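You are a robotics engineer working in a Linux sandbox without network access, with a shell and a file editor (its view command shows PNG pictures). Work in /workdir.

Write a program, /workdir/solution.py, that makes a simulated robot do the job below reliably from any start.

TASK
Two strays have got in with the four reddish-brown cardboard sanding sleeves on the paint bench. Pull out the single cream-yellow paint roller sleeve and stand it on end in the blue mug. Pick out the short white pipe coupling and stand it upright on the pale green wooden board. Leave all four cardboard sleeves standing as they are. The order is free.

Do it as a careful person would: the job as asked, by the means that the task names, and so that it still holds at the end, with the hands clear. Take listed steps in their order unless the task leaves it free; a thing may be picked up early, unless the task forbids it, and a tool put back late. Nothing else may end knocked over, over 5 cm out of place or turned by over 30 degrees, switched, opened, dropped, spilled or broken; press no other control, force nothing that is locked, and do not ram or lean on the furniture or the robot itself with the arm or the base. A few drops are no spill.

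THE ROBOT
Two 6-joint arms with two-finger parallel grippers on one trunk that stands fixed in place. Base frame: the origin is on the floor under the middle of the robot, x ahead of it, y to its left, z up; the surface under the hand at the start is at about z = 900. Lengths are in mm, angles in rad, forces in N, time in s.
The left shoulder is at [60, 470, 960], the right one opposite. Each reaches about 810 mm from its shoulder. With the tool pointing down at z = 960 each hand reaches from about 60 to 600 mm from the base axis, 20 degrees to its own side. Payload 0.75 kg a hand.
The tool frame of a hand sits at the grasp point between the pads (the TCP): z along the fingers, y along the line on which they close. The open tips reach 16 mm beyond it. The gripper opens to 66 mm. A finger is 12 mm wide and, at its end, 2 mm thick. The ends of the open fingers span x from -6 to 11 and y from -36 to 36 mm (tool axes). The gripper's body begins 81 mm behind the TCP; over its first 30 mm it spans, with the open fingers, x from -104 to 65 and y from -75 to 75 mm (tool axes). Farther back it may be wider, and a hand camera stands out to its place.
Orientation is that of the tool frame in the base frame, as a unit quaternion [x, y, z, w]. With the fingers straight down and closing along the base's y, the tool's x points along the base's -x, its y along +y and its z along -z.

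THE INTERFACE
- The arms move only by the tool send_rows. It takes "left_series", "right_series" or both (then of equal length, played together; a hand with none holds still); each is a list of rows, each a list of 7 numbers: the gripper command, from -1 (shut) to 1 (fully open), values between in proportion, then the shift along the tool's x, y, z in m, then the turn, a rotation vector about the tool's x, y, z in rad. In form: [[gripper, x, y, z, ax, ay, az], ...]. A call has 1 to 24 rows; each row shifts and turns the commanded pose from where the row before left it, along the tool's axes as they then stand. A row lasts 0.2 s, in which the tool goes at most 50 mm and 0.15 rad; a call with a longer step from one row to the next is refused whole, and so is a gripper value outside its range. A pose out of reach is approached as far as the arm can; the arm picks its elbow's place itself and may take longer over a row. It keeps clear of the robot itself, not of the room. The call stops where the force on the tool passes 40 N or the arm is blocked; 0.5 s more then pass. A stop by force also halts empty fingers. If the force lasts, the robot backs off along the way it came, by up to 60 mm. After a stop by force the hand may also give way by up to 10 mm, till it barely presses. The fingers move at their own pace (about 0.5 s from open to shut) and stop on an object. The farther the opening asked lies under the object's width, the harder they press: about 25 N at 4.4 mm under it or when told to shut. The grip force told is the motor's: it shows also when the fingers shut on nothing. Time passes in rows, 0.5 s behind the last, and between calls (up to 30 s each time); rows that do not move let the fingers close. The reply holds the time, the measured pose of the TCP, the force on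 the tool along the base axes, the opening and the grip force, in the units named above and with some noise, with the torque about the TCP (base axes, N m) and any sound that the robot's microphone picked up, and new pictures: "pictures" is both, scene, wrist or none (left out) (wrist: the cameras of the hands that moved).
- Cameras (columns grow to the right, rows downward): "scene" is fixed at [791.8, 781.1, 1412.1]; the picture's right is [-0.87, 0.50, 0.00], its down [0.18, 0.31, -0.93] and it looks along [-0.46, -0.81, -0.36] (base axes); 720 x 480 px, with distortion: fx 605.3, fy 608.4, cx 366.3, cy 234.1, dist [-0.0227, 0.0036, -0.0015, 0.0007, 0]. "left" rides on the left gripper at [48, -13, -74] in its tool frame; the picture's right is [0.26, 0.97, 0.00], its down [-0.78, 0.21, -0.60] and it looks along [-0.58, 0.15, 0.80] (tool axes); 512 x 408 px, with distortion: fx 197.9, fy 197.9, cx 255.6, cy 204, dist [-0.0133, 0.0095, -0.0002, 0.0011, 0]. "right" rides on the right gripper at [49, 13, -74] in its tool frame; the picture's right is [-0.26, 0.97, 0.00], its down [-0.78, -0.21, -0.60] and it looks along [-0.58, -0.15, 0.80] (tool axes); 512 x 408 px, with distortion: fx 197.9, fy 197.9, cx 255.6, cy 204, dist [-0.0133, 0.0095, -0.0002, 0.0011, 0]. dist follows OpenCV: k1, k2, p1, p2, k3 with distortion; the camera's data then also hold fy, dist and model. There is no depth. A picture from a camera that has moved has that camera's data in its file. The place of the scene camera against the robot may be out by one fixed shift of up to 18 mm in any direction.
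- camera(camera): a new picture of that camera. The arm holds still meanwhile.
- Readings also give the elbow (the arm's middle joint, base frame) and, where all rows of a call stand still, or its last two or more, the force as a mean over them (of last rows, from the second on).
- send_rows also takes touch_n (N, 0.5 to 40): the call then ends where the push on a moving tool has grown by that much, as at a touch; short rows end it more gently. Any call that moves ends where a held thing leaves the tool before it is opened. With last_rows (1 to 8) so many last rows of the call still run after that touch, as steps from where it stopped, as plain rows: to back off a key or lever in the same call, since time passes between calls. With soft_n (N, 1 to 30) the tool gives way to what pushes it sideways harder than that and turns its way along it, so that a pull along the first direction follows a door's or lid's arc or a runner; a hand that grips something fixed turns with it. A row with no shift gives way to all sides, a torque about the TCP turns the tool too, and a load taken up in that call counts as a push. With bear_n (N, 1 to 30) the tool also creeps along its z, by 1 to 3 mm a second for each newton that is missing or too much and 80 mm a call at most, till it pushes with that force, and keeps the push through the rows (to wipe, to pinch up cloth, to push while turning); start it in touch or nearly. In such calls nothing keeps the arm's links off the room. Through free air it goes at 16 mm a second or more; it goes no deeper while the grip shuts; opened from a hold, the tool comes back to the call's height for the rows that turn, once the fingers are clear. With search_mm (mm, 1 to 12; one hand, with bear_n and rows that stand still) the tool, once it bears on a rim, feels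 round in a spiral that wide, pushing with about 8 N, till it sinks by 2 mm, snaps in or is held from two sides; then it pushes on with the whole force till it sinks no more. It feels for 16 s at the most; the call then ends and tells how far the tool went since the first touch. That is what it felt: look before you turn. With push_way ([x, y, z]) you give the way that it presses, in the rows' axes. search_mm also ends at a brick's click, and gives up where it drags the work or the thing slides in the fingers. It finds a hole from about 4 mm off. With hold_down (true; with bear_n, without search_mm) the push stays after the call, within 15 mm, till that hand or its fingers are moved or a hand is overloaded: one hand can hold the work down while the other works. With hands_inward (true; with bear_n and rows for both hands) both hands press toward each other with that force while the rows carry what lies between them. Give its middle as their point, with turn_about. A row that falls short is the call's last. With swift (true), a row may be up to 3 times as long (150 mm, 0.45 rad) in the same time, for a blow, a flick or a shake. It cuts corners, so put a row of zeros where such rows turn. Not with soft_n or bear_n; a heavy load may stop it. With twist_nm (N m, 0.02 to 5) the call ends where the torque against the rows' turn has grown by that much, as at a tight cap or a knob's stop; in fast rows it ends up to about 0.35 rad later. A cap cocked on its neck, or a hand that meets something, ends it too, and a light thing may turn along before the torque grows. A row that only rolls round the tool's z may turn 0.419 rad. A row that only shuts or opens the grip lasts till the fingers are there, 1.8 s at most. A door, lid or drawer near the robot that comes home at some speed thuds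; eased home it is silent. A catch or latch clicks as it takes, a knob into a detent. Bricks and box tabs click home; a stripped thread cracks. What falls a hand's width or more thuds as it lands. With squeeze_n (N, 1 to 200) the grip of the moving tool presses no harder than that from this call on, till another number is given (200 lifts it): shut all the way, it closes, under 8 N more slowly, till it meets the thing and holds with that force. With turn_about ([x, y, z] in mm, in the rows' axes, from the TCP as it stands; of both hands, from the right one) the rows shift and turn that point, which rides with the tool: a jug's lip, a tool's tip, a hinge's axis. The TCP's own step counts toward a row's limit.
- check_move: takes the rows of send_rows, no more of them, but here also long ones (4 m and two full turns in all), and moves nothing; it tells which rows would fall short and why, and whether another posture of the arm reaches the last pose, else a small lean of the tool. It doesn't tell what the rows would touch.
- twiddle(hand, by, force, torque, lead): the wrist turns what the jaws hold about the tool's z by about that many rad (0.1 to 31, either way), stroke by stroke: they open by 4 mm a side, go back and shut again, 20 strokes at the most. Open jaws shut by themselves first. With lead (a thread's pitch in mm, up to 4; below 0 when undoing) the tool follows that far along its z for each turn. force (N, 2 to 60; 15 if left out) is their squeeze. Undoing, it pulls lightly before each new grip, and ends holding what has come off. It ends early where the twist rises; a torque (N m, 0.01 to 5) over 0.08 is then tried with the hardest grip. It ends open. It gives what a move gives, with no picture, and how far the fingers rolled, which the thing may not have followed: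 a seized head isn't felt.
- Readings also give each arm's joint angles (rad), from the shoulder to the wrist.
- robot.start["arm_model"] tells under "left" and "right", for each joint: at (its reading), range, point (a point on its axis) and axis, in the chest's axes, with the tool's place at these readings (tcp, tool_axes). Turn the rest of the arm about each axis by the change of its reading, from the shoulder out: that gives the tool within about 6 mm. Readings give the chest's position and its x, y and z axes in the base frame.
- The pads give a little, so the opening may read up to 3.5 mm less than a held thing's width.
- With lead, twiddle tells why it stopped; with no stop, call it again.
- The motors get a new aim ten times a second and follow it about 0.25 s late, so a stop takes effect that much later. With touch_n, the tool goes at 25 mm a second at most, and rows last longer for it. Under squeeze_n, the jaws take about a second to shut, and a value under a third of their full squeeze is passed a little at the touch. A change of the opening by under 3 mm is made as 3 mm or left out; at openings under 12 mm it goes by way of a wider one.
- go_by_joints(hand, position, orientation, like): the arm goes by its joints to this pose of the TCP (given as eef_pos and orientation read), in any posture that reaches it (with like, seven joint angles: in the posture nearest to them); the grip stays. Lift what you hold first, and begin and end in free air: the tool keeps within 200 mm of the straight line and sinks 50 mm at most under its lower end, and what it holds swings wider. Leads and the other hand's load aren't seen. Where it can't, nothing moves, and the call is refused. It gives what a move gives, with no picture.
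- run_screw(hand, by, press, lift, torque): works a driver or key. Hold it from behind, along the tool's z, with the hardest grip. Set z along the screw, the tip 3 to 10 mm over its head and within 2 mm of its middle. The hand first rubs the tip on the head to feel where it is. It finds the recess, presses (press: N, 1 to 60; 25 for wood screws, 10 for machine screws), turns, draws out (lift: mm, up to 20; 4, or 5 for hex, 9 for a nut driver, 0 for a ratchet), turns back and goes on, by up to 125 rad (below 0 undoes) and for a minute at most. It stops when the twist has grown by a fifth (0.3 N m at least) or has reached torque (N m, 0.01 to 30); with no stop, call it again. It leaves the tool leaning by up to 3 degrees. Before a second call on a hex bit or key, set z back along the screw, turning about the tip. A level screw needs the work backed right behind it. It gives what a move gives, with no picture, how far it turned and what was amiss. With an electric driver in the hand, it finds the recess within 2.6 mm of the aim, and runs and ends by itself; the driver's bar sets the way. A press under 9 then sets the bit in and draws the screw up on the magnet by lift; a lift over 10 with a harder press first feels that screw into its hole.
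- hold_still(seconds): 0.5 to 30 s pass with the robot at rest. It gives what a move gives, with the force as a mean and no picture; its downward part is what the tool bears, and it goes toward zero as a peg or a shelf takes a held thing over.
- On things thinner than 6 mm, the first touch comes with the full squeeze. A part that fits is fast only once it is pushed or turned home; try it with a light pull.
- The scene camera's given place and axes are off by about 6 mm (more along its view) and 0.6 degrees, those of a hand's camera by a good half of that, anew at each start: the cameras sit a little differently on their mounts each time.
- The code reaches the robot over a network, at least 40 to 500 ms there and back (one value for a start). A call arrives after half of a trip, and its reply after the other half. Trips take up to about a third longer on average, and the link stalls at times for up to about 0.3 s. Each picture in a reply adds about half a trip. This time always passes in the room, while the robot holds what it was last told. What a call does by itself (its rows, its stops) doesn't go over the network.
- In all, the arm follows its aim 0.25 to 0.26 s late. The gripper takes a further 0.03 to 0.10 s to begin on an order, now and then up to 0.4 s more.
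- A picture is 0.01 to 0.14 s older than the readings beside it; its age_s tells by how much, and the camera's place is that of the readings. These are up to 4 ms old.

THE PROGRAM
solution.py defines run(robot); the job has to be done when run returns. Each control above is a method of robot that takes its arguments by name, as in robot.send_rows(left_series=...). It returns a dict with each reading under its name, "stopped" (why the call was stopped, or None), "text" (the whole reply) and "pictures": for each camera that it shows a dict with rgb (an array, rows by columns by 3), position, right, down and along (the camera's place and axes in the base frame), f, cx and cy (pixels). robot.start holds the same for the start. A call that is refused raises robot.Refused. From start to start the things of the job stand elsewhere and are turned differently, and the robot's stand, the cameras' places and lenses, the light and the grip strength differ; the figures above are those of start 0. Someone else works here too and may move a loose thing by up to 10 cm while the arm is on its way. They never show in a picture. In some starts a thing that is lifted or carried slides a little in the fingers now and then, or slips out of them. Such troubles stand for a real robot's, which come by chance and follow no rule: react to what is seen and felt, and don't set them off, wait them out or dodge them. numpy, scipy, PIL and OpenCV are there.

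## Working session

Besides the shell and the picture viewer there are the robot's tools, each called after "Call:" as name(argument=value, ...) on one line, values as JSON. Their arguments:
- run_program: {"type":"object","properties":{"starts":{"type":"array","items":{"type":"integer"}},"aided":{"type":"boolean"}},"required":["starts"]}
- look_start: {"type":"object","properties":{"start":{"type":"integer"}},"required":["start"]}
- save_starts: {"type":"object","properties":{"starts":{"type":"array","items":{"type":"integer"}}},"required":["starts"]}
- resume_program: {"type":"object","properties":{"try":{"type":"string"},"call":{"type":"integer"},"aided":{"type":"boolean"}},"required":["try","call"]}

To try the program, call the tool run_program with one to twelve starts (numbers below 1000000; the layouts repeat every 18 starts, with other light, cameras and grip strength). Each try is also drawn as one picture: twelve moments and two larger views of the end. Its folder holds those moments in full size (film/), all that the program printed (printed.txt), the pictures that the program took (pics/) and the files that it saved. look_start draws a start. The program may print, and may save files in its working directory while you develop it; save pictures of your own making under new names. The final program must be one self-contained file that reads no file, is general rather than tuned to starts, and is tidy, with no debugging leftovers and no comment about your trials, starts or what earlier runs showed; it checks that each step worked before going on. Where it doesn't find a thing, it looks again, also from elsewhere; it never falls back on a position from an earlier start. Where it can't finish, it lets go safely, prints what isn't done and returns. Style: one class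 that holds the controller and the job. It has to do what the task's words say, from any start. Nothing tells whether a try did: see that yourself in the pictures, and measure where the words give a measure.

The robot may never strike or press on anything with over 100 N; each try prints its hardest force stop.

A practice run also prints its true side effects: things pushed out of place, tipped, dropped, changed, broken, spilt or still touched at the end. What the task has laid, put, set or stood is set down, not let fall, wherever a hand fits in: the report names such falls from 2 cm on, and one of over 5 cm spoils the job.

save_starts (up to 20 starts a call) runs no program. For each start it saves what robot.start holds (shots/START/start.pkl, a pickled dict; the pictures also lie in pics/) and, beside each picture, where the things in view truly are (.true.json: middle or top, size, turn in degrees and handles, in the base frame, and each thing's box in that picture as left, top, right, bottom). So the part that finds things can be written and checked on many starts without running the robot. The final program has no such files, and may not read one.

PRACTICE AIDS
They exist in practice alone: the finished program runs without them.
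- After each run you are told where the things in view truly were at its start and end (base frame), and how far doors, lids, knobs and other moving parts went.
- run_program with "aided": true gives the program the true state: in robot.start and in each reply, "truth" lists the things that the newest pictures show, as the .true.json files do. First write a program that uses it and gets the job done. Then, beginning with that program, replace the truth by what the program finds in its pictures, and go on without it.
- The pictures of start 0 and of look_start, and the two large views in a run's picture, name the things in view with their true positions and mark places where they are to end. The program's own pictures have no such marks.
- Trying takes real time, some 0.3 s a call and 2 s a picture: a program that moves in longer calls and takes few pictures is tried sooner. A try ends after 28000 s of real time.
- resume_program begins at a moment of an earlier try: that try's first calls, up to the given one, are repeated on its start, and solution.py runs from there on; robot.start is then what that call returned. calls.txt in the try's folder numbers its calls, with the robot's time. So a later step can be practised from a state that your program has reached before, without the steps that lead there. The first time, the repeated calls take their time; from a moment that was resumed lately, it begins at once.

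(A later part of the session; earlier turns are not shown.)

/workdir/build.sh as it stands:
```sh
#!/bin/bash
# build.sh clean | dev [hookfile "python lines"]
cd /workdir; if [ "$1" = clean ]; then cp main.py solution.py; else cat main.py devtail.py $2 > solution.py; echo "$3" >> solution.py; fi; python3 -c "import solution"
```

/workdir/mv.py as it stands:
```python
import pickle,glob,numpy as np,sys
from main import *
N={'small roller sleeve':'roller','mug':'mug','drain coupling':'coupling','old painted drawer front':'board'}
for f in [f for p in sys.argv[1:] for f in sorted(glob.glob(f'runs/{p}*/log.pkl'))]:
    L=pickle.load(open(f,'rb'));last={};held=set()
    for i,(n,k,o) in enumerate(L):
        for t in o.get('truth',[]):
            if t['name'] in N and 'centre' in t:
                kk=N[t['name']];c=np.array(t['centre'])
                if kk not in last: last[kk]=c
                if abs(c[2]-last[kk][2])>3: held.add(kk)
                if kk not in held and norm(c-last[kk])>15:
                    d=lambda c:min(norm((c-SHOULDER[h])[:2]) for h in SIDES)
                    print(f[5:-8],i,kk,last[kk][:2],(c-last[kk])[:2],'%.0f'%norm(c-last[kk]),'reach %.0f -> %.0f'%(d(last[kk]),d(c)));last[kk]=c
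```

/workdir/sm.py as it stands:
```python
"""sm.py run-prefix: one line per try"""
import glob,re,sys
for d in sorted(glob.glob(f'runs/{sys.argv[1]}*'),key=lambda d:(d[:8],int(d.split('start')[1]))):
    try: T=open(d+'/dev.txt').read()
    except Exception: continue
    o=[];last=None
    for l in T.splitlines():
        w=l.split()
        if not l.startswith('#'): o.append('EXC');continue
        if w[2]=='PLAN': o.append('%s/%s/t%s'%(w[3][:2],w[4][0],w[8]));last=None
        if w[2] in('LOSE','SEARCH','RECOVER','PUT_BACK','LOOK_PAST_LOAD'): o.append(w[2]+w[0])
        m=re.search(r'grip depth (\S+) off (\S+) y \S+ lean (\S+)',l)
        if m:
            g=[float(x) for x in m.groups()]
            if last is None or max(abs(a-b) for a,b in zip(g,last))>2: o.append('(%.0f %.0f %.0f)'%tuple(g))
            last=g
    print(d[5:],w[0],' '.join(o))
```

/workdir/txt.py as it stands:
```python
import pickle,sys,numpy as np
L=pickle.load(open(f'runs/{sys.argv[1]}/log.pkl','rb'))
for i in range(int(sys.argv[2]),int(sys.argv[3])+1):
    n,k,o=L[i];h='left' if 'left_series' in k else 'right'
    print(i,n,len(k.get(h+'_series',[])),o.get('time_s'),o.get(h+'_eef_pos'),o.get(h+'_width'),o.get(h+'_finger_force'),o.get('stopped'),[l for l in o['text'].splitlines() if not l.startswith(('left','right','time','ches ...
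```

Call:
run_program(starts=[212,213,214,215,216,217,219,223,229,237,241,247], aided=true)

```text
start 212: the program ran to its end; ended at 118 s after 71 calls; force stops 0; side effects: none; picture: runs/019_start212/film.png
truly, at the start (base frame, mm): small roller sleeve middle [516.0, -122.0, 950.0], turned -129.0 degrees; mug middle [382.0, -151.0, 947.0], turned 128.0 degrees; drain coupling middle [529.0, 22.0, 922.0], turned -11.0 degrees; old painted drawer front middle [431.0, 194.0, 909.0], turned 93.0 degrees; sanding sleeve middle [637.0, -186.0, 950.0], turned 134.0 degrees; sanding sleeve middle [604.0, 26.0, 950.0], turned -82.0 degrees; sanding sleeve middle [704.0, -46.0, 950.0], turned -113.0 degrees; sanding sleeve middle [669.0, 113.0, 950.0], turned -66.0 degrees; primed drawer front middle [448.0, 516.0, 909.0], turned -88.0 degrees; sanding pad middle [448.0, -470.0, 914.0], turned -80.0 degrees; paint brush middle [609.0, 311.0, 908.0], turned 88.0 degrees
truly, at the end (base frame, mm): small roller sleeve middle [392.0, -168.0, 957.0], turned -93.0 degrees; mug middle [382.0, -151.0, 947.0], turned 128.0 degrees; drain coupling middle [433.0, 196.0, 940.0], turned -2.0 degrees; old painted drawer front middle [431.0, 194.0, 909.0], turned 93.0 degrees; sanding sleeve middle [637.0, -186.0, 950.0], turned 134.0 degrees; sanding sleeve middle [604.0, 26.0, 950.0], turned -82.0 degrees; sanding sleeve middle [704.0, -46.0, 950.0], turned -113.0 degrees; sanding sleeve middle [669.0, 113.0, 950.0], turned -66.0 degrees; sanding pad middle [448.0, -470.0, 914.0], turned -80.0 degrees; primed drawer front middle [448.0, 516.0, 909.0], turned -88.0 degrees; paint brush middle [609.0, 311.0, 908.0], turned 88.0 degrees
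truly, parts that move: finishing drawer slides from 0 (shut) to 340 (open) mm: 0 at the start, 0 to 0 on the way, 0 at the end; masking drawer slides from 0 (shut) to 340 (open) mm: 0 at the start, 0 to 0 on the way, 0 at the end

start 213: the program ran to its end; ended at 130 s after 76 calls; force stops 0; side effects: none; picture: runs/019_start213/film.png
truly, at the start (base frame, mm): small roller sleeve middle [474.0, -142.0, 950.0], turned -168.0 degrees; mug middle [414.0, -261.0, 947.0], turned 126.0 degrees; drain coupling middle [502.0, -49.0, 922.0], turned 58.0 degrees; old painted drawer front middle [427.0, 111.0, 909.0], turned -167.0 degrees; sanding sleeve middle [621.0, -173.0, 950.0], turned -167.0 degrees; sanding sleeve middle [629.0, -26.0, 950.0], turned -62.0 degrees; sanding sleeve middle [746.0, -123.0, 950.0], turned -119.0 degrees; sanding sleeve middle [707.0, 69.0, 950.0], turned 27.0 degrees; primed drawer front middle [448.0, 468.0, 909.0], turned -88.0 degrees; sanding pad middle [448.0, -420.0, 914.0], turned -80.0 degrees
truly, at the end (base frame, mm): small roller sleeve middle [423.0, -276.0, 957.0], turned 174.0 degrees; mug middle [414.0, -261.0, 947.0], turned 126.0 degrees; drain coupling middle [428.0, 108.0, 940.0], turned 66.0 degrees; old painted drawer front middle [427.0, 111.0, 909.0], turned -167.0 degrees; sanding sleeve middle [621.0, -173.0, 950.0], turned -167.0 degrees; sanding sleeve middle [629.0, -26.0, 950.0], turned -62.0 degrees; sanding sleeve middle [746.0, -123.0, 950.0], turned -119.0 degrees; sanding sleeve middle [707.0, 69.0, 950.0], turned 27.0 degrees; sanding pad middle [448.0, -420.0, 914.0], turned -80.0 degrees; primed drawer front middle [448.0, 468.0, 909.0], turned -88.0 degrees
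truly, parts that move: finishing drawer slides from 0 (shut) to 340 (open) mm: 0 at the start, 0 to 0 on the way, 0 at the end

start 214: the program ran to its end; ended at 116 s after 72 calls; force stops 0; side effects: none; picture: runs/019_start214/film.png
truly, at the start (base frame, mm): small roller sleeve middle [417.0, -15.0, 950.0], turned -120.0 degrees; mug middle [366.0, -166.0, 947.0], turned -123.0 degrees; drain coupling middle [524.0, 121.0, 922.0], turned 10.0 degrees; old painted drawer front middle [397.0, 260.0, 909.0], turned 0.0 degrees; sanding sleeve middle [559.0, -154.0, 950.0], turned -58.0 degrees; sanding sleeve middle [625.0, 50.0, 950.0], turned 180.0 degrees; sanding sleeve middle [700.0, 17.0, 950.0], turned -92.0 degrees; sanding sleeve middle [652.0, 195.0, 950.0], turned 145.0 degrees; sanding pad middle [398.0, -420.0, 914.0], turned -80.0 degrees
truly, at the end (base frame, mm): small roller sleeve middle [375.0, -150.0, 957.0], turned -135.0 degrees; mug middle [366.0, -166.0, 947.0], turned -123.0 degrees; drain coupling middle [399.0, 259.0, 940.0], turned 17.0 degrees; old painted drawer front middle [397.0, 260.0, 909.0], turned 0.0 degrees; sanding sleeve middle [559.0, -154.0, 950.0], turned -58.0 degrees; sanding sleeve middle [625.0, 50.0, 950.0], turned 180.0 degrees; sanding sleeve middle [700.0, 17.0, 950.0], turned -92.0 degrees; sanding sleeve middle [652.0, 195.0, 950.0], turned 145.0 degrees; sanding pad middle [398.0, -420.0, 914.0], turned -80.0 degrees; primed drawer front middle [433.0, 600.0, 909.0], turned -88.0 degrees; paint brush middle [594.0, 395.0, 908.0], turned 88.0 degrees
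truly, parts that move: finishing drawer slides from 0 (shut) to 340 (open) mm: 0 at the start, 0 to 0 on the way, 0 at the end; water spray bottle trigger turns from 0 (shut) to 20 (open) degrees: -0 at the start, -0 to -0 on the way, -0 at the end; masking drawer slides from 0 (shut) to 340 (open) mm: 0 at the start, 0 to 0 on the way, 0 at the end

start 215: the program ran to its end; ended at 120 s after 71 calls; force stops 0; side effects: none; picture: runs/019_start215/film.png
truly, at the start (base frame, mm): small roller sleeve middle [552.0, -271.0, 950.0], turned -106.0 degrees; mug middle [442.0, -317.0, 947.0], turned -84.0 degrees; drain coupling middle [530.0, -107.0, 922.0], turned 6.0 degrees; old painted drawer front middle [442.0, 48.0, 909.0], turned -178.0 degrees; sanding sleeve middle [594.0, -354.0, 950.0], turned -107.0 degrees; sanding sleeve middle [639.0, -186.0, 950.0], turned -93.0 degrees; sanding sleeve middle [734.0, -269.0, 950.0], turned -88.0 degrees; sanding sleeve middle [781.0, -63.0, 950.0], turned -66.0 degrees; primed drawer front middle [448.0, 343.0, 909.0], turned -88.0 degrees; sanding pad middle [448.0, -520.0, 914.0], turned -80.0 degrees; grout sponge middle [428.0, 780.0, 916.0]
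truly, at the end (base frame, mm): small roller sleeve middle [439.0, -301.0, 957.0], turned -143.0 degrees; mug middle [442.0, -317.0, 947.0], turned -84.0 degrees; drain coupling middle [444.0, 49.0, 940.0], turned 29.0 degrees; old painted drawer front middle [442.0, 48.0, 909.0], turned -178.0 degrees; sanding sleeve middle [594.0, -354.0, 950.0], turned -107.0 degrees; sanding sleeve middle [639.0, -186.0, 950.0], turned -93.0 degrees; sanding sleeve middle [734.0, -269.0, 950.0], turned -88.0 degrees; sanding sleeve middle [781.0, -63.0, 950.0], turned -66.0 degrees; primed drawer front middle [448.0, 343.0, 909.0], turned -88.0 degrees; sanding pad middle [448.0, -520.0, 914.0], turned -80.0 degrees
truly, parts that move: finishing drawer slides from 0 (shut) to 340 (open) mm: 0 at the start, 0 to 0 on the way, 0 at the end; heat gun trigger slides from 0 (shut) to 8 (open) mm: -0 at the start, -0 to -0 on the way, -0 at the end; masking drawer slides from 0 (shut) to 340 (open) mm: 0 at the start, 0 to 0 on the way, 0 at the end

start 216: the program ran to its end; ended at 121 s after 77 calls; force stops 0; side effects: none; picture: runs/019_start216/film.png
truly, at the start (base frame, mm): small roller sleeve middle [451.0, -154.0, 950.0], turned 0.0 degrees; mug middle [430.0, -276.0, 947.0], turned 56.0 degrees; drain coupling middle [429.0, -76.0, 922.0], turned 144.0 degrees; old painted drawer front middle [342.0, 140.0, 909.0], turned 89.0 degrees; sanding sleeve middle [576.0, -175.0, 950.0], turned -124.0 degrees; sanding sleeve middle [590.0, -96.0, 950.0], turned 180.0 degrees; sanding sleeve middle [727.0, -140.0, 950.0], turned 26.0 degrees; sanding sleeve middle [730.0, -50.0, 950.0], turned -59.0 degrees; primed drawer front middle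 [398.0, 454.0, 909.0], turned -88.0 degrees; sanding pad middle [398.0, -420.0, 914.0], turned -80.0 degrees; open paint can middle [638.0, 434.0, 937.0], turned -90.0 degrees; paint brush middle [559.0, 249.0, 908.0], turned 88.0 degrees
truly, at the end (base frame, mm): small roller sleeve middle [420.0, -291.0, 957.0], turned -14.0 degrees; mug middle [430.0, -276.0, 947.0], turned 56.0 degrees; drain coupling middle [344.0, 142.0, 940.0], turned 151.0 degrees; old painted drawer front middle [342.0, 140.0, 909.0], turned 89.0 degrees; sanding sleeve middle [576.0, -175.0, 950.0], turned -124.0 degrees; sanding sleeve middle [590.0, -96.0, 950.0], turned 180.0 degrees; sanding sleeve middle [727.0, -140.0, 950.0], turned 26.0 degrees; sanding sleeve middle [730.0, -50.0, 950.0], turned -59.0 degrees; sanding pad middle [398.0, -420.0, 914.0], turned -80.0 degrees; primed drawer front middle [398.0, 454.0, 909.0], turned -88.0 degrees; paint brush middle [559.0, 249.0, 908.0], turned 88.0 degrees; open paint can middle [638.0, 434.0, 937.0], turned -90.0 degrees
truly, parts that move: finishing drawer slides from 0 (shut) to 340 (open) mm: 0 at the start, 0 to 0 on the way, 0 at the end

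start 217: the program ran to its end; ended at 125 s after 76 calls; force stops 0; side effects: none; picture: runs/019_start217/film.png
truly, at the start (base frame, mm): small roller sleeve middle [584.0, -164.0, 950.0], turned -110.0 degrees; mug middle [532.0, -287.0, 947.0], turned 31.0 degrees; drain coupling middle [562.0, -40.0, 922.0], turned 78.0 degrees; old painted drawer front middle [476.0, 204.0, 909.0], turned -97.0 degrees; sanding sleeve middle [797.0, -210.0, 950.0], turned 20.0 degrees; sanding sleeve middle [735.0, 19.0, 950.0], turned -165.0 degrees; sanding sleeve middle [846.0, -44.0, 950.0], turned -168.0 degrees; sanding sleeve middle [849.0, 144.0, 950.0], turned 31.0 degrees; primed drawer front middle [575.0, 550.0, 909.0], turned -88.0 degrees; sanding pad middle [498.0, -470.0, 914.0], turned -80.0 degrees
truly, at the end (base frame, mm): small roller sleeve middle [517.0, -295.0, 957.0], turned -113.0 degrees; mug middle [532.0, -287.0, 947.0], turned 31.0 degrees; drain coupling middle [476.0, 204.0, 940.0], turned 122.0 degrees; old painted drawer front middle [476.0, 204.0, 909.0], turned -97.0 degrees; sanding sleeve middle [797.0, -210.0, 950.0], turned 20.0 degrees; sanding sleeve middle [735.0, 19.0, 950.0], turned -165.0 degrees; sanding sleeve middle [846.0, -44.0, 950.0], turned -168.0 degrees; sanding sleeve middle [849.0, 144.0, 950.0], turned 31.0 degrees; sanding pad middle [498.0, -470.0, 914.0], turned -80.0 degrees; primed drawer front middle [575.0, 550.0, 909.0], turned -88.0 degrees
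truly, parts that move: finishing drawer slides from 0 (shut) to 340 (open) mm: 0 at the start, 0 to 0 on the way, 0 at the end

start 219: the program ran to its end; ended at 175 s after 112 calls; force stops 0; side effects: none; picture: runs/019_start219/film.png
truly, at the start (base frame, mm): small roller sleeve middle [551.0, -110.0, 950.0], turned -33.0 degrees; mug middle [633.0, -266.0, 947.0], turned -120.0 degrees; drain coupling middle [640.0, 22.0, 922.0], turned 58.0 degrees; old painted drawer front middle [493.0, 237.0, 909.0], turned 33.0 degrees; sanding sleeve middle [706.0, -107.0, 950.0], turned 12.0 degrees; sanding sleeve middle [731.0, -23.0, 950.0], turned 91.0 degrees; sanding sleeve middle [816.0, -60.0, 950.0], turned 180.0 degrees; sanding sleeve middle [780.0, 169.0, 950.0], turned -19.0 degrees; primed drawer front middle [544.0, 550.0, 909.0], turned -88.0 degrees; sanding pad middle [448.0, -470.0, 914.0], turned -80.0 degrees
truly, at the end (base frame, mm): small roller sleeve middle [642.0, -249.0, 957.0], turned -45.0 degrees; mug middle [633.0, -266.0, 947.0], turned -120.0 degrees; drain coupling middle [495.0, 237.0, 940.0], turned 50.0 degrees; old painted drawer front middle [493.0, 237.0, 909.0], turned 33.0 degrees; sanding sleeve middle [706.0, -107.0, 950.0], turned 12.0 degrees; sanding sleeve middle [731.0, -23.0, 950.0], turned 91.0 degrees; sanding sleeve middle [816.0, -60.0, 950.0], turned 180.0 degrees; sanding sleeve middle [780.0, 169.0, 950.0], turned -19.0 degrees; sanding pad middle [448.0, -470.0, 914.0], turned -80.0 degrees; primed drawer front middle [544.0, 550.0, 909.0], turned -88.0 degrees
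truly, parts that move: finishing drawer slides from 0 (shut) to 340 (open) mm: 0 at the start, 0 to 0 on the way, 0 at the end; heat gun trigger slides from 0 (shut) to 8 (open) mm: -0 at the start, -0 to -0 on the way, -0 at the end; water spray bottle trigger turns from 0 (shut) to 20 (open) degrees: -0 at the start, -0 to -0 on the way, -0 at the end; masking drawer slides from 0 (shut) to 340 (open) mm: 0 at the start, 0 to 0 on the way, 0 at the end
Trouble: the coupling is not in the fingers.

start 223: the program ran to its end; ended at 138 s after 83 calls; force stops 1, the hardest at 40 N; side effects: none; picture: runs/019_start223/film.png
truly, at the start (base frame, mm): small roller sleeve middle [631.0, -145.0, 950.0], turned 27.0 degrees; mug middle [560.0, -354.0, 947.0], turned -70.0 degrees; drain coupling middle [667.0, 49.0, 922.0], turned 121.0 degrees; old painted drawer front middle [529.0, 218.0, 909.0], turned 174.0 degrees; sanding sleeve middle [732.0, -138.0, 950.0], turned -13.0 degrees; sanding sleeve middle [717.0, -43.0, 950.0], turned -134.0 degrees; sanding sleeve middle [870.0, -75.0, 950.0], turned -119.0 degrees; sanding sleeve middle [768.0, 93.0, 950.0], turned 13.0 degrees; primed drawer front middle [556.0, 500.0, 909.0], turned -88.0 degrees; sanding pad middle [498.0, -520.0, 914.0], turned -80.0 degrees; grout sponge middle [478.0, 780.0, 916.0]
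truly, at the end (base frame, mm): small roller sleeve middle [551.0, -336.0, 957.0], turned 14.0 degrees; mug middle [560.0, -354.0, 947.0], turned -70.0 degrees; drain coupling middle [528.0, 217.0, 940.0], turned 151.0 degrees; old painted drawer front middle [529.0, 218.0, 909.0], turned 174.0 degrees; sanding sleeve middle [732.0, -138.0, 950.0], turned -13.0 degrees; sanding sleeve middle [717.0, -43.0, 950.0], turned -134.0 degrees; sanding sleeve middle [870.0, -75.0, 950.0], turned -119.0 degrees; sanding sleeve middle [768.0, 93.0, 950.0], turned 13.0 degrees; sanding pad middle [498.0, -520.0, 914.0], turned -80.0 degrees; primed drawer front middle [556.0, 500.0, 909.0], turned -88.0 degrees
truly, parts that move: finishing drawer slides from 0 (shut) to 340 (open) mm: 0 at the start, 0 to 0 on the way, 0 at the end; water spray bottle trigger turns from 0 (shut) to 20 (open) degrees: -0 at the start, -0 to -0 on the way, -0 at the end; masking drawer slides from 0 (shut) to 340 (open) mm: 0 at the start, 0 to 0 on the way, 0 at the end

start 229: the program ran to its end; ended at 116 s after 71 calls; force stops 0; side effects: none; picture: runs/019_start229/film.png
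truly, at the start (base frame, mm): small roller sleeve middle [550.0, -159.0, 950.0], turned -180.0 degrees; mug middle [531.0, -309.0, 947.0], turned 47.0 degrees; drain coupling middle [627.0, -21.0, 922.0], turned -33.0 degrees; old painted drawer front middle [476.0, 144.0, 909.0], turned -164.0 degrees; sanding sleeve middle [681.0, -188.0, 950.0], turned 159.0 degrees; sanding sleeve middle [720.0, -22.0, 950.0], turned -133.0 degrees; sanding sleeve middle [849.0, -85.0, 950.0], turned 28.0 degrees; sanding sleeve middle [777.0, 91.0, 950.0], turned -131.0 degrees; primed drawer front middle [528.0, 500.0, 909.0], turned -88.0 degrees; grout sponge middle [428.0, 780.0, 916.0]
truly, at the end (base frame, mm): small roller sleeve middle [521.0, -320.0, 957.0], turned 166.0 degrees; mug middle [531.0, -309.0, 947.0], turned 47.0 degrees; drain coupling middle [478.0, 147.0, 940.0], turned -33.0 degrees; old painted drawer front middle [476.0, 144.0, 909.0], turned -164.0 degrees; sanding sleeve middle [681.0, -188.0, 950.0], turned 159.0 degrees; sanding sleeve middle [720.0, -22.0, 950.0], turned -133.0 degrees; sanding sleeve middle [849.0, -85.0, 950.0], turned 28.0 degrees; sanding sleeve middle [777.0, 91.0, 950.0], turned -131.0 degrees; sanding pad middle [448.0, -520.0, 914.0], turned -80.0 degrees; primed drawer front middle [528.0, 500.0, 909.0], turned -88.0 degrees
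truly, parts that move: finishing drawer slides from 0 (shut) to 340 (open) mm: 0 at the start, 0 to 0 on the way, 0 at the end; water spray bottle trigger turns from 0 (shut) to 20 (open) degrees: -0 at the start, -0 to -0 on the way, -0 at the end; masking drawer slides from 0 (shut) to 340 (open) mm: 0 at the start, 0 to 0 on the way, 0 at the end

start 237: the program ran to its end; ended at 146 s after 84 calls; force stops 0; side effects: none; picture: runs/019_start237/film.png
truly, at the start (base frame, mm): small roller sleeve middle [551.0, -110.0, 950.0], turned -33.0 degrees; mug middle [633.0, -266.0, 947.0], turned -120.0 degrees; drain coupling middle [640.0, 22.0, 922.0], turned 58.0 degrees; old painted drawer front middle [493.0, 237.0, 909.0], turned 33.0 degrees; sanding sleeve middle [706.0, -107.0, 950.0], turned 12.0 degrees; sanding sleeve middle [731.0, -23.0, 950.0], turned 91.0 degrees; sanding sleeve middle [816.0, -60.0, 950.0], turned 180.0 degrees; sanding sleeve middle [780.0, 169.0, 950.0], turned -19.0 degrees; sanding pad middle [448.0, -470.0, 914.0], turned -80.0 degrees
truly, at the end (base frame, mm): small roller sleeve middle [644.0, -249.0, 957.0], turned -46.0 degrees; mug middle [633.0, -266.0, 947.0], turned -120.0 degrees; drain coupling middle [495.0, 237.0, 940.0], turned 143.0 degrees; old painted drawer front middle [493.0, 237.0, 909.0], turned 33.0 degrees; sanding sleeve middle [706.0, -107.0, 950.0], turned 12.0 degrees; sanding sleeve middle [731.0, -23.0, 950.0], turned 91.0 degrees; sanding sleeve middle [816.0, -60.0, 950.0], turned 180.0 degrees; sanding sleeve middle [780.0, 169.0, 950.0], turned -19.0 degrees; sanding pad middle [448.0, -470.0, 914.0], turned -80.0 degrees; primed drawer front middle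 [544.0, 550.0, 909.0], turned -88.0 degrees
truly, parts that move: finishing drawer slides from 0 (shut) to 340 (open) mm: 0 at the start, 0 to 0 on the way, 0 at the end; heat gun trigger slides from 0 (shut) to 8 (open) mm: -0 at the start, -0 to -0 on the way, -0 at the end; water spray bottle trigger turns from 0 (shut) to 20 (open) degrees: -0 at the start, -0 to -0 on the way, -0 at the end; masking drawer slides from 0 (shut) to 340 (open) mm: 0 at the start, 0 to 0 on the way, 0 at the end

start 241: the program ran to its end; ended at 131 s after 76 calls; force stops 0; side effects: none; picture: runs/019_start241/film.png
truly, at the start (base frame, mm): small roller sleeve middle [631.0, -145.0, 950.0], turned 27.0 degrees; mug middle [560.0, -354.0, 947.0], turned -70.0 degrees; drain coupling middle [667.0, 49.0, 922.0], turned 121.0 degrees; old painted drawer front middle [529.0, 218.0, 909.0], turned 174.0 degrees; sanding sleeve middle [732.0, -138.0, 950.0], turned -13.0 degrees; sanding sleeve middle [717.0, -43.0, 950.0], turned -134.0 degrees; sanding sleeve middle [870.0, -75.0, 950.0], turned -119.0 degrees; sanding sleeve middle [768.0, 93.0, 950.0], turned 13.0 degrees; primed drawer front middle [556.0, 500.0, 909.0], turned -88.0 degrees; grout sponge middle [478.0, 780.0, 916.0]
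truly, at the end (base frame, mm): small roller sleeve middle [556.0, -335.0, 957.0], turned 13.0 degrees; mug middle [560.0, -354.0, 947.0], turned -70.0 degrees; drain coupling middle [530.0, 217.0, 940.0], turned 150.0 degrees; old painted drawer front middle [529.0, 218.0, 909.0], turned 174.0 degrees; sanding sleeve middle [732.0, -138.0, 950.0], turned -13.0 degrees; sanding sleeve middle [717.0, -43.0, 950.0], turned -134.0 degrees; sanding sleeve middle [870.0, -75.0, 950.0], turned -119.0 degrees; sanding sleeve middle [768.0, 93.0, 950.0], turned 13.0 degrees; sanding pad middle [498.0, -520.0, 914.0], turned -80.0 degrees; primed drawer front middle [556.0, 500.0, 909.0], turned -88.0 degrees
truly, parts that move: finishing drawer slides from 0 (shut) to 340 (open) mm: 0 at the start, 0 to 0 on the way, 0 at the end; water spray bottle trigger turns from 0 (shut) to 20 (open) degrees: -0 at the start, -0 to -0 on the way, -0 at the end; masking drawer slides from 0 (shut) to 340 (open) mm: 0 at the start, 0 to 0 on the way, 0 at the end

start 247: the program ran to its end; ended at 111 s after 73 calls; force stops 1, the hardest at 40 N; side effects: none; picture: runs/019_start247/film.png
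truly, at the start (base frame, mm): small roller sleeve middle [550.0, -159.0, 950.0], turned -180.0 degrees; mug middle [531.0, -309.0, 947.0], turned 47.0 degrees; drain coupling middle [627.0, -21.0, 922.0], turned -33.0 degrees; old painted drawer front middle [476.0, 144.0, 909.0], turned -164.0 degrees; sanding sleeve middle [681.0, -188.0, 950.0], turned 159.0 degrees; sanding sleeve middle [720.0, -22.0, 950.0], turned -133.0 degrees; sanding sleeve middle [849.0, -85.0, 950.0], turned 28.0 degrees; sanding sleeve middle [777.0, 91.0, 950.0], turned -131.0 degrees; primed drawer front middle [528.0, 500.0, 909.0], turned -88.0 degrees; grout sponge middle [428.0, 780.0, 916.0]; sanding pad middle [448.0, -520.0, 914.0], turned -80.0 degrees
truly, at the end (base frame, mm): small roller sleeve middle [521.0, -324.0, 957.0], turned 165.0 degrees; mug middle [531.0, -309.0, 947.0], turned 47.0 degrees; drain coupling middle [477.0, 147.0, 940.0], turned -33.0 degrees; old painted drawer front middle [476.0, 144.0, 909.0], turned -164.0 degrees; sanding sleeve middle [681.0, -188.0, 950.0], turned 159.0 degrees; sanding sleeve middle [720.0, -22.0, 950.0], turned -133.0 degrees; sanding sleeve middle [849.0, -85.0, 950.0], turned 28.0 degrees; sanding sleeve middle [777.0, 91.0, 950.0], turned -131.0 degrees; sanding pad middle [448.0, -520.0, 914.0], turned -80.0 degrees; primed drawer front middle [528.0, 500.0, 909.0], turned -88.0 degrees
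truly, parts that move: finishing drawer slides from 0 (shut) to 340 (open) mm: 0 at the start, 0 to 0 on the way, 0 at the end; water spray bottle trigger turns from 0 (shut) to 20 (open) degrees: -0 at the start, -0 to -0 on the way, -0 at the end; masking drawer slides from 0 (shut) to 340 (open) mm: 0 at the start, 0 to 0 on the way, 0 at the end
```

```bash
cd /workdir; python3 au.py 019; python3 sm.py 019; python3 sl.py 019; python3 mv.py 019
```

```text
019_start212 | elbow>0.42 pitch>0.44 roll<0.58 F<33
019_start213 | elbow>0.52 pitch>0.35 roll<0.11 F<32 | #66 glide 2mm n5
019_start214 | elbow>0.42 pitch>0.72 roll<0.10 F<30
019_start215 | elbow>0.42 pitch>0.62 roll<0.40 F<26
019_start216 | elbow>0.42 pitch>0.44 roll<0.06 F<27 | #51 glide 3mm n5
019_start217 | elbow>0.47 pitch>0.52 roll<1.10 F<36 | #17 glide 1mm n5 | #53 glide 11mm n1
019_start219 | elbow>0.38 pitch>0.32 roll<1.05 F<32 | #72 STOP left elbow 0.54 | #38 glide 2mm n5 | #66 glide 2mm n5
019_start223 | elbow>0.45 pitch>0.48 roll<1.09 F<36 | #20 STOP ['at 40 N'] elbow 0.46 | #35 glide 2mm n5 | #59 glide 8mm n5
019_start229 | elbow>0.42 pitch>0.43 roll<0.84 F<38
019_start237 | elbow>0.46 pitch>0.36 roll<0.93 F<34 | #35 glide 1mm n5 | #40 glide 11mm n1
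019_start241 | elbow>0.40 pitch>0.47 roll<1.05 F<30 | #15 glide 3mm n5
019_start247 | elbow>0.46 pitch>0.44 roll<0.85 F<36 | #65 STOP ['at 40 N'] elbow 0.51 | #29 glide 2mm n5
019_start212 #71 ro/r/t30 ro/r/t42 (15 -1 42) co/l/t36 (20 -1 36)
019_start213 #76 ro/r/t24 ro/r/t24 (15 -3 24) co/l/t42 (20 -1 42)
019_start214 #72 ro/r/t30 ro/r/t24 (14 0 24) co/l/t24 (20 -0 24)
019_start215 #71 ro/r/t24 ro/r/t30 (15 -2 30) co/r/t36 (19 -1 36)
019_start216 #77 ro/r/t24 (16 -0 23) co/l/t36 (20 -0 36)
019_start217 #76 ro/r/t36 (15 -1 36) co/l/t48 (20 1 49)
019_start219 #112 ro/r/t42 ro/r/t48 ro/r/t42 (15 0 41) co/l/t54 (22 -3 48) LOSE#72 RECOVER#72 co/l/t57 (21 -0 57)
019_start223 #83 ro/r/t42 (15 -1 41) co/l/t51 (19 -0 51)
019_start229 #71 ro/r/t30 (15 -1 30) co/r/t57 (19 0 57)
019_start237 #84 ro/r/t48 (13 -1 48) co/l/t54 (21 0 54) (19 1 54) (19 1 51)
019_start241 #76 ro/r/t42 (13 -1 42) co/l/t51 (20 0 51)
019_start247 #73 ro/r/t30 (14 -2 30) co/r/t57 (20 -1 57)
019_start219 ro | co OUT@4s(h77) | co 7@11s
019_start223 ro | co 6@8s
019_start237 ro | co 6@11s
019_start241 ro | co 6@8s
25 carries
019_start212 6 roller [ 516. -122.] [ 73. -10.] 74 reach 574 -> 628
019_start213 7 roller [ 474. -142.] [-44. -48.] 65 reach 528 -> 464
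019_start214 6 roller [417. -15.] [-52.  -9.] 53 reach 578 -> 540
019_start215 6 roller [ 552. -271.] [53. -9.] 54 reach 531 -> 577
019_start219 10 roller [ 551. -110.] [-91. -15.] 92 reach 609 -> 528
```

```bash
cd /workdir && python3 txt.py 019_start223 19 22 | cut -c1-260; python3 txt.py 019_start247 63 67 | cut -c1-260; grep -E "^#(19|20|21|22) " runs/019_start223/dev.txt | cut -c1-200;  grep -E "^#(6[2-7]) " runs/019_start247/dev.txt | cut -c1-200; grep -E "^#(5[2-9]|60) " runs/019_start223/dev.txt | cut -c1-200
```

```text
19 send_rows 10 35.8 [617.1, -148.0, 1110.2] 55.1 33.2 None  [('small', [621.0, -150.0, 1063.0]), ('drain', [667.0, 49.0, 922.0])]
20 send_rows 2 36.9 [614.2, -150.2, 1117.6] 55.1 33.4 stopped in row 2 (right hand): the force on the tool passed its limit at 40 N (the readings are from after the stop); the commanded pose is now the measured one  [('small', [618.0, -152.0, 1071.0]), ('drain
21 send_rows 2 38.0 [614.1, -150.0, 1123.1] 55.1 32.7 None  [('small', [618.0, -151.0, 1076.0]), ('drain', [667.0, 49.0, 922.0])]
22 send_rows 12 41.1 [552.1, -337.4, 1104.0] 55.1 32.9 None  [('small', [555.0, -339.0, 1056.0]), ('drain', [667.0, 49.0, 922.0])]
63 send_rows 2 92.1 [472.4, 144.2, 946.6] 65.5 0.1 None  [('small', [521.0, -324.0, 957.0]), ('drain', [477.0, 147.0, 940.0])]
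64 send_rows 5 93.7 [469.8, 140.4, 974.6] 65.5 0.1 None  [('small', [521.0, -324.0, 957.0]), ('drain', [477.0, 147.0, 940.0])]
65 send_rows 3 95.1 [470.5, 141.7, 992.1] 65.5 0.1 stopped in row 3 (right hand): the force on the tool passed its limit at 40 N (the readings are from after the stop); the commanded pose is now the measured one  [('small', [521.0, -324.0, 957.0]), ('drain', [
66 send_rows 2 96.1 [470.2, 140.7, 984.9] 65.5 0.1 None  [('small', [521.0, -324.0, 957.0]), ('drain', [477.0, 147.0, 940.0])]
67 send_rows 9 98.5 [433.4, 92.3, 1019.7] 65.5 0.1 None  [('small', [521.0, -324.0, 957.0]), ('drain', [477.0, 147.0, 940.0])]
#21 38s   glide r [ 614.7 -149.4 1117.8] err [-0.7  0.7  2.9] 0.2deg n 2 F [-27.5, -17.3, -16.0] w 55.1
#62 91s   glide r [473.1 143.8 948.8] err [0.5 1.5 2.2] 0.7deg n 1 F [19.2, 28.6, 3.3] w 51.5
#62 91s RELEASE right
#63 92s FINGERS 66.0 65.5 0.1
#66 96s   glide r [469.7 142.3 993.1] err [ 0.3 -0.4 -4.5] 0.4deg n 3 F [-8.3, -14.4, -0.5] w 65.5
#53 92s   glide l [641.1  69.3 953. ] err [ 0.1 -0.7 -1.8] 0.2deg n 3 F [-10.5, 9.7, 0.7] w 66.0
#54 93s LOOK mu?552,-335,948 e1,-1,-1 | ro?550,-333,957 e1,-3,-0 | bo?527,224,909 e2,-6,-0 | co 667,54,922 e-0,-5,-0 | sl 4
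#54 93s       l:fi99/99/- l:co99/99/- l:sl*99/65/-
#59 100s   glide l [662.7  56.9 932.9] err [-0.2 -1.8  7.8] 1.0deg n 5 F [10.7, -8.0, -5.9] w 66.0
#60 100s LOOK mu?552,-335,948 e1,-2,-1 | ro?550,-333,957 e1,-3,-0 | bo?527,224,909 e2,-6,-0 | co 667,54,922 e-0,-5,-0 | sl 4
#60 100s       l:fi99/85/- l:co94/94/- l:sl*99/57/-
```

```bash
cd /workdir && python3 txt.py 019_start223 50 63 | cut -c1-70; python3 txt.py 019_start223 30 36 | cut -c1-70;  python3 txt.py 019_start217 51 54 | cut -c1-70; python3 txt.py 019_start237 38 41 | cut -c1-70
```

```text
50 send_rows 1 87.6 [623.7, 84.8, 972.3] 66.0 0.1 None  [('small', [55
51 send_rows 5 89.8 [641.7, 73.2, 954.3] 66.0 0.0 None  [('small', [55
52 send_rows 2 90.9 [644.4, 73.0, 956.1] 66.0 0.1 None  [('small', [55
53 send_rows 2 92.0 [643.4, 71.2, 953.5] 66.0 0.1 None  [('small', [55
54 send_rows 1 92.9 [643.4, 71.1, 953.3] 66.0 0.0 None  [('small', [55
55 send_rows 5 95.1 [666.8, 58.8, 936.6] 66.0 0.0 None  [('small', [55
56 send_rows 2 96.3 [666.0, 60.4, 931.7] 66.0 0.0 None  [('small', [55
57 send_rows 2 97.4 [664.5, 59.1, 927.4] 66.0 0.0 None  [('small', [55
58 send_rows 2 98.5 [663.7, 58.9, 931.7] 66.0 0.1 None  [('small', [55
59 send_rows 2 99.6 [664.6, 57.6, 943.2] 66.0 0.2 None  [('small', [55
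60 send_rows 1 100.5 [664.5, 57.5, 943.6] 66.0 0.2 None  [('small', [5
61 send_rows 2 102.1 [663.3, 60.4, 935.6] 66.0 0.1 None  [('small', [5
62 send_rows 2 103.2 [665.1, 59.7, 942.2] 66.0 0.0 None  [('small', [5
63 send_rows 2 104.4 [664.8, 60.0, 936.5] 66.0 0.1 None  [('small', [5
30 camera 0 None None None None None  [('small', [554.0, -338.0, 1074.
31 send_rows 7 52.8 [552.0, -336.1, 1073.3] 55.1 33.1 None  [('small',
32 send_rows 2 53.9 [550.8, -339.6, 1070.2] 55.1 32.8 None  [('small',
33 send_rows 2 55.0 [550.2, -335.6, 1069.2] 55.1 33.2 None  [('small',
34 send_rows 2 56.1 [549.8, -338.9, 1068.5] 55.1 33.0 None  [('small',
35 send_rows 2 57.2 [549.7, -336.9, 1069.7] 55.1 33.3 None  [('small',
36 send_rows 1 58.2 [549.8, -336.7, 1070.6] 55.1 33.1 None  [('small',
51 send_rows 1 85.4 [558.2, -38.4, 934.3] 66.0 0.1 None  [('small', [5
52 send_rows 2 87.0 [557.9, -38.7, 934.3] 53.6 31.8 None  [('small', [
53 send_rows 3 88.3 [558.2, -38.4, 948.1] 52.8 30.7 None  [('small', [
54 send_rows 1 89.2 [558.3, -38.6, 948.8] 52.8 30.2 None  [('small', [
38 send_rows 2 62.1 [641.5, -256.0, 1012.7] 57.1 33.3 None  [('small',
39 send_rows 2 63.5 [641.3, -256.3, 1012.2] 61.2 0.1 None  [('small', 
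40 send_rows 5 65.2 [637.3, -258.0, 1044.2] 61.2 0.2 None  [('small', 
41 send_rows 9 67.7 [586.1, -276.6, 1105.9] 66.0 0.0 None  [('small', 
```

```bash
cd /workdir && diff main_016.py main.py; ./build.sh clean && cmp main.py solution.py && grep -nE "truth|open\(|pickle|print\(|start [0-9]|TODO|debug" solution.py; python3 -m pyflakes solution.py 2>&1 | head; wc -l solution.py
```

```text
363c363
<                                               load=None, taken_at=None, parked=False)
---
>                                               load=None, rest=None, parked=False)
428a429,433
>     def grip_depth(self, thing):
>         """How far from its upper end a tube is pinched."""
>         centre, axes = self.grip(thing)
>         return TUBES[thing.kind][2] / 2 - (PINCH - centre) @ axes[:, 2]
> 
464,465c469
<         fit.surprise = miss @ weight @ miss
<         if fit.surprise > 40:
---
>         if miss @ weight @ miss > 40:
640c644,645
<         likely = (likely & framed(view, pixels)) | bool(thing.hand)
---
>         sunk = self.floor(p[:, :2]) == BENCH + MUG_FLOOR
>         likely = (likely & framed(view, pixels)) | (sunk & (kind == 'roller')) | bool(thing.hand)
922c927
<                     best, take.hand, take.base, take.offset = take, hand, base, take.p - p
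---
>                     best = SimpleNamespace(**vars(take), hand=hand, base=base, offset=take.p - p, lay=None)
925c930,944
<         return None
---
>         return None if upright or TUBES[load.kind][2] > OPEN else self.plan_by_ends(load)
> 
>     def plan_by_ends(self, load):
>         """Choose the hand for taking a short, lying load by its ends, and a handier place to lay it."""
>         (p, R), (radius, opening, _) = self.pose(load), TUBES[load.kind]
>         ways = [(0, 0), (0, 45), (0, 105), (self.hover(None) / 2, 0)]
>         lying = [(seat + radius * UP, about(2, heading) @ about(1, np.pi / 2), 0)
>                  for seat in self.seats(load, None) for heading in np.arange(12) * np.pi / 6]
>         plans = []
>         for hand, side in product(SIDES, (1, -1)):
>             grip = PINCH + [0, 0, opening - 2], about(0, side * np.pi / 2)
>             take, lay = (self.best_hold(hand, grip, poses, ways, [load]) for poses in ([(p, R, 0)], lying))
>             if np.isfinite(take.cost + lay.cost):
>                 plans.append(SimpleNamespace(**vars(take), hand=hand, offset=take.p - p, lay=(lay.p, lay.R)))
>         return min(plans, key=lambda plan: plan.cost, default=None)
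947c966
<         """Take hold of a load, looking at it again and again on the way; return the hand and the base."""
---
>         """Take hold of a load, looking at it again and again on the way; return the plan."""
966c985
<         self.arms[hand].load, self.arms[hand].taken_at = load, self.tool(hand)[:2]
---
>         self.arms[hand].load, self.arms[hand].rest = load, plan.lay or self.tool(hand)[:2]
969c988
<         return hand, plan.base
---
>         return plan
1039,1041c1058,1060
<     def put_back(self, hand):
<         """Set the load down where it was taken."""
<         p, R = self.arms[hand].taken_at
---
>     def put_down(self, hand):
>         """Set the load down the way it was taken: in its old place, or in the one planned for laying it."""
>         p, R = self.arms[hand].rest
1093c1112,1113
<         hand, base = self.pick(load)
---
>         plan = self.pick(load)
>         hand, depth = plan.hand, self.grip_depth(load)
1096,1098c1116,1117
<         centre, axes = self.grip(load)
<         if (PINCH - centre) @ axes[:, 2] > TUBES[load.kind][2] / 2 - 2:
<             self.put_back(hand)     # it has slid down to the fingertips, and is better taken anew
---
>         if plan.lay or self.grip_depth(load) < depth / 2:     # what has slid so far is better taken anew
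>             self.put_down(hand)
1100c1119
<             self.stand(hand, base)
---
>             self.stand(hand, plan.base)
1107c1126
<                 self.succeeds(self.put_back, hand)
---
>                 self.succeeds(self.put_down, hand)
1149:            print(f'Trouble: {trouble}.')
1172:                print(f'Not done: the {load.kind} does not stand upright at the {GOES_TO[load.kind]}.')
python3.13: No module named pyflakes
1176 solution.py
```

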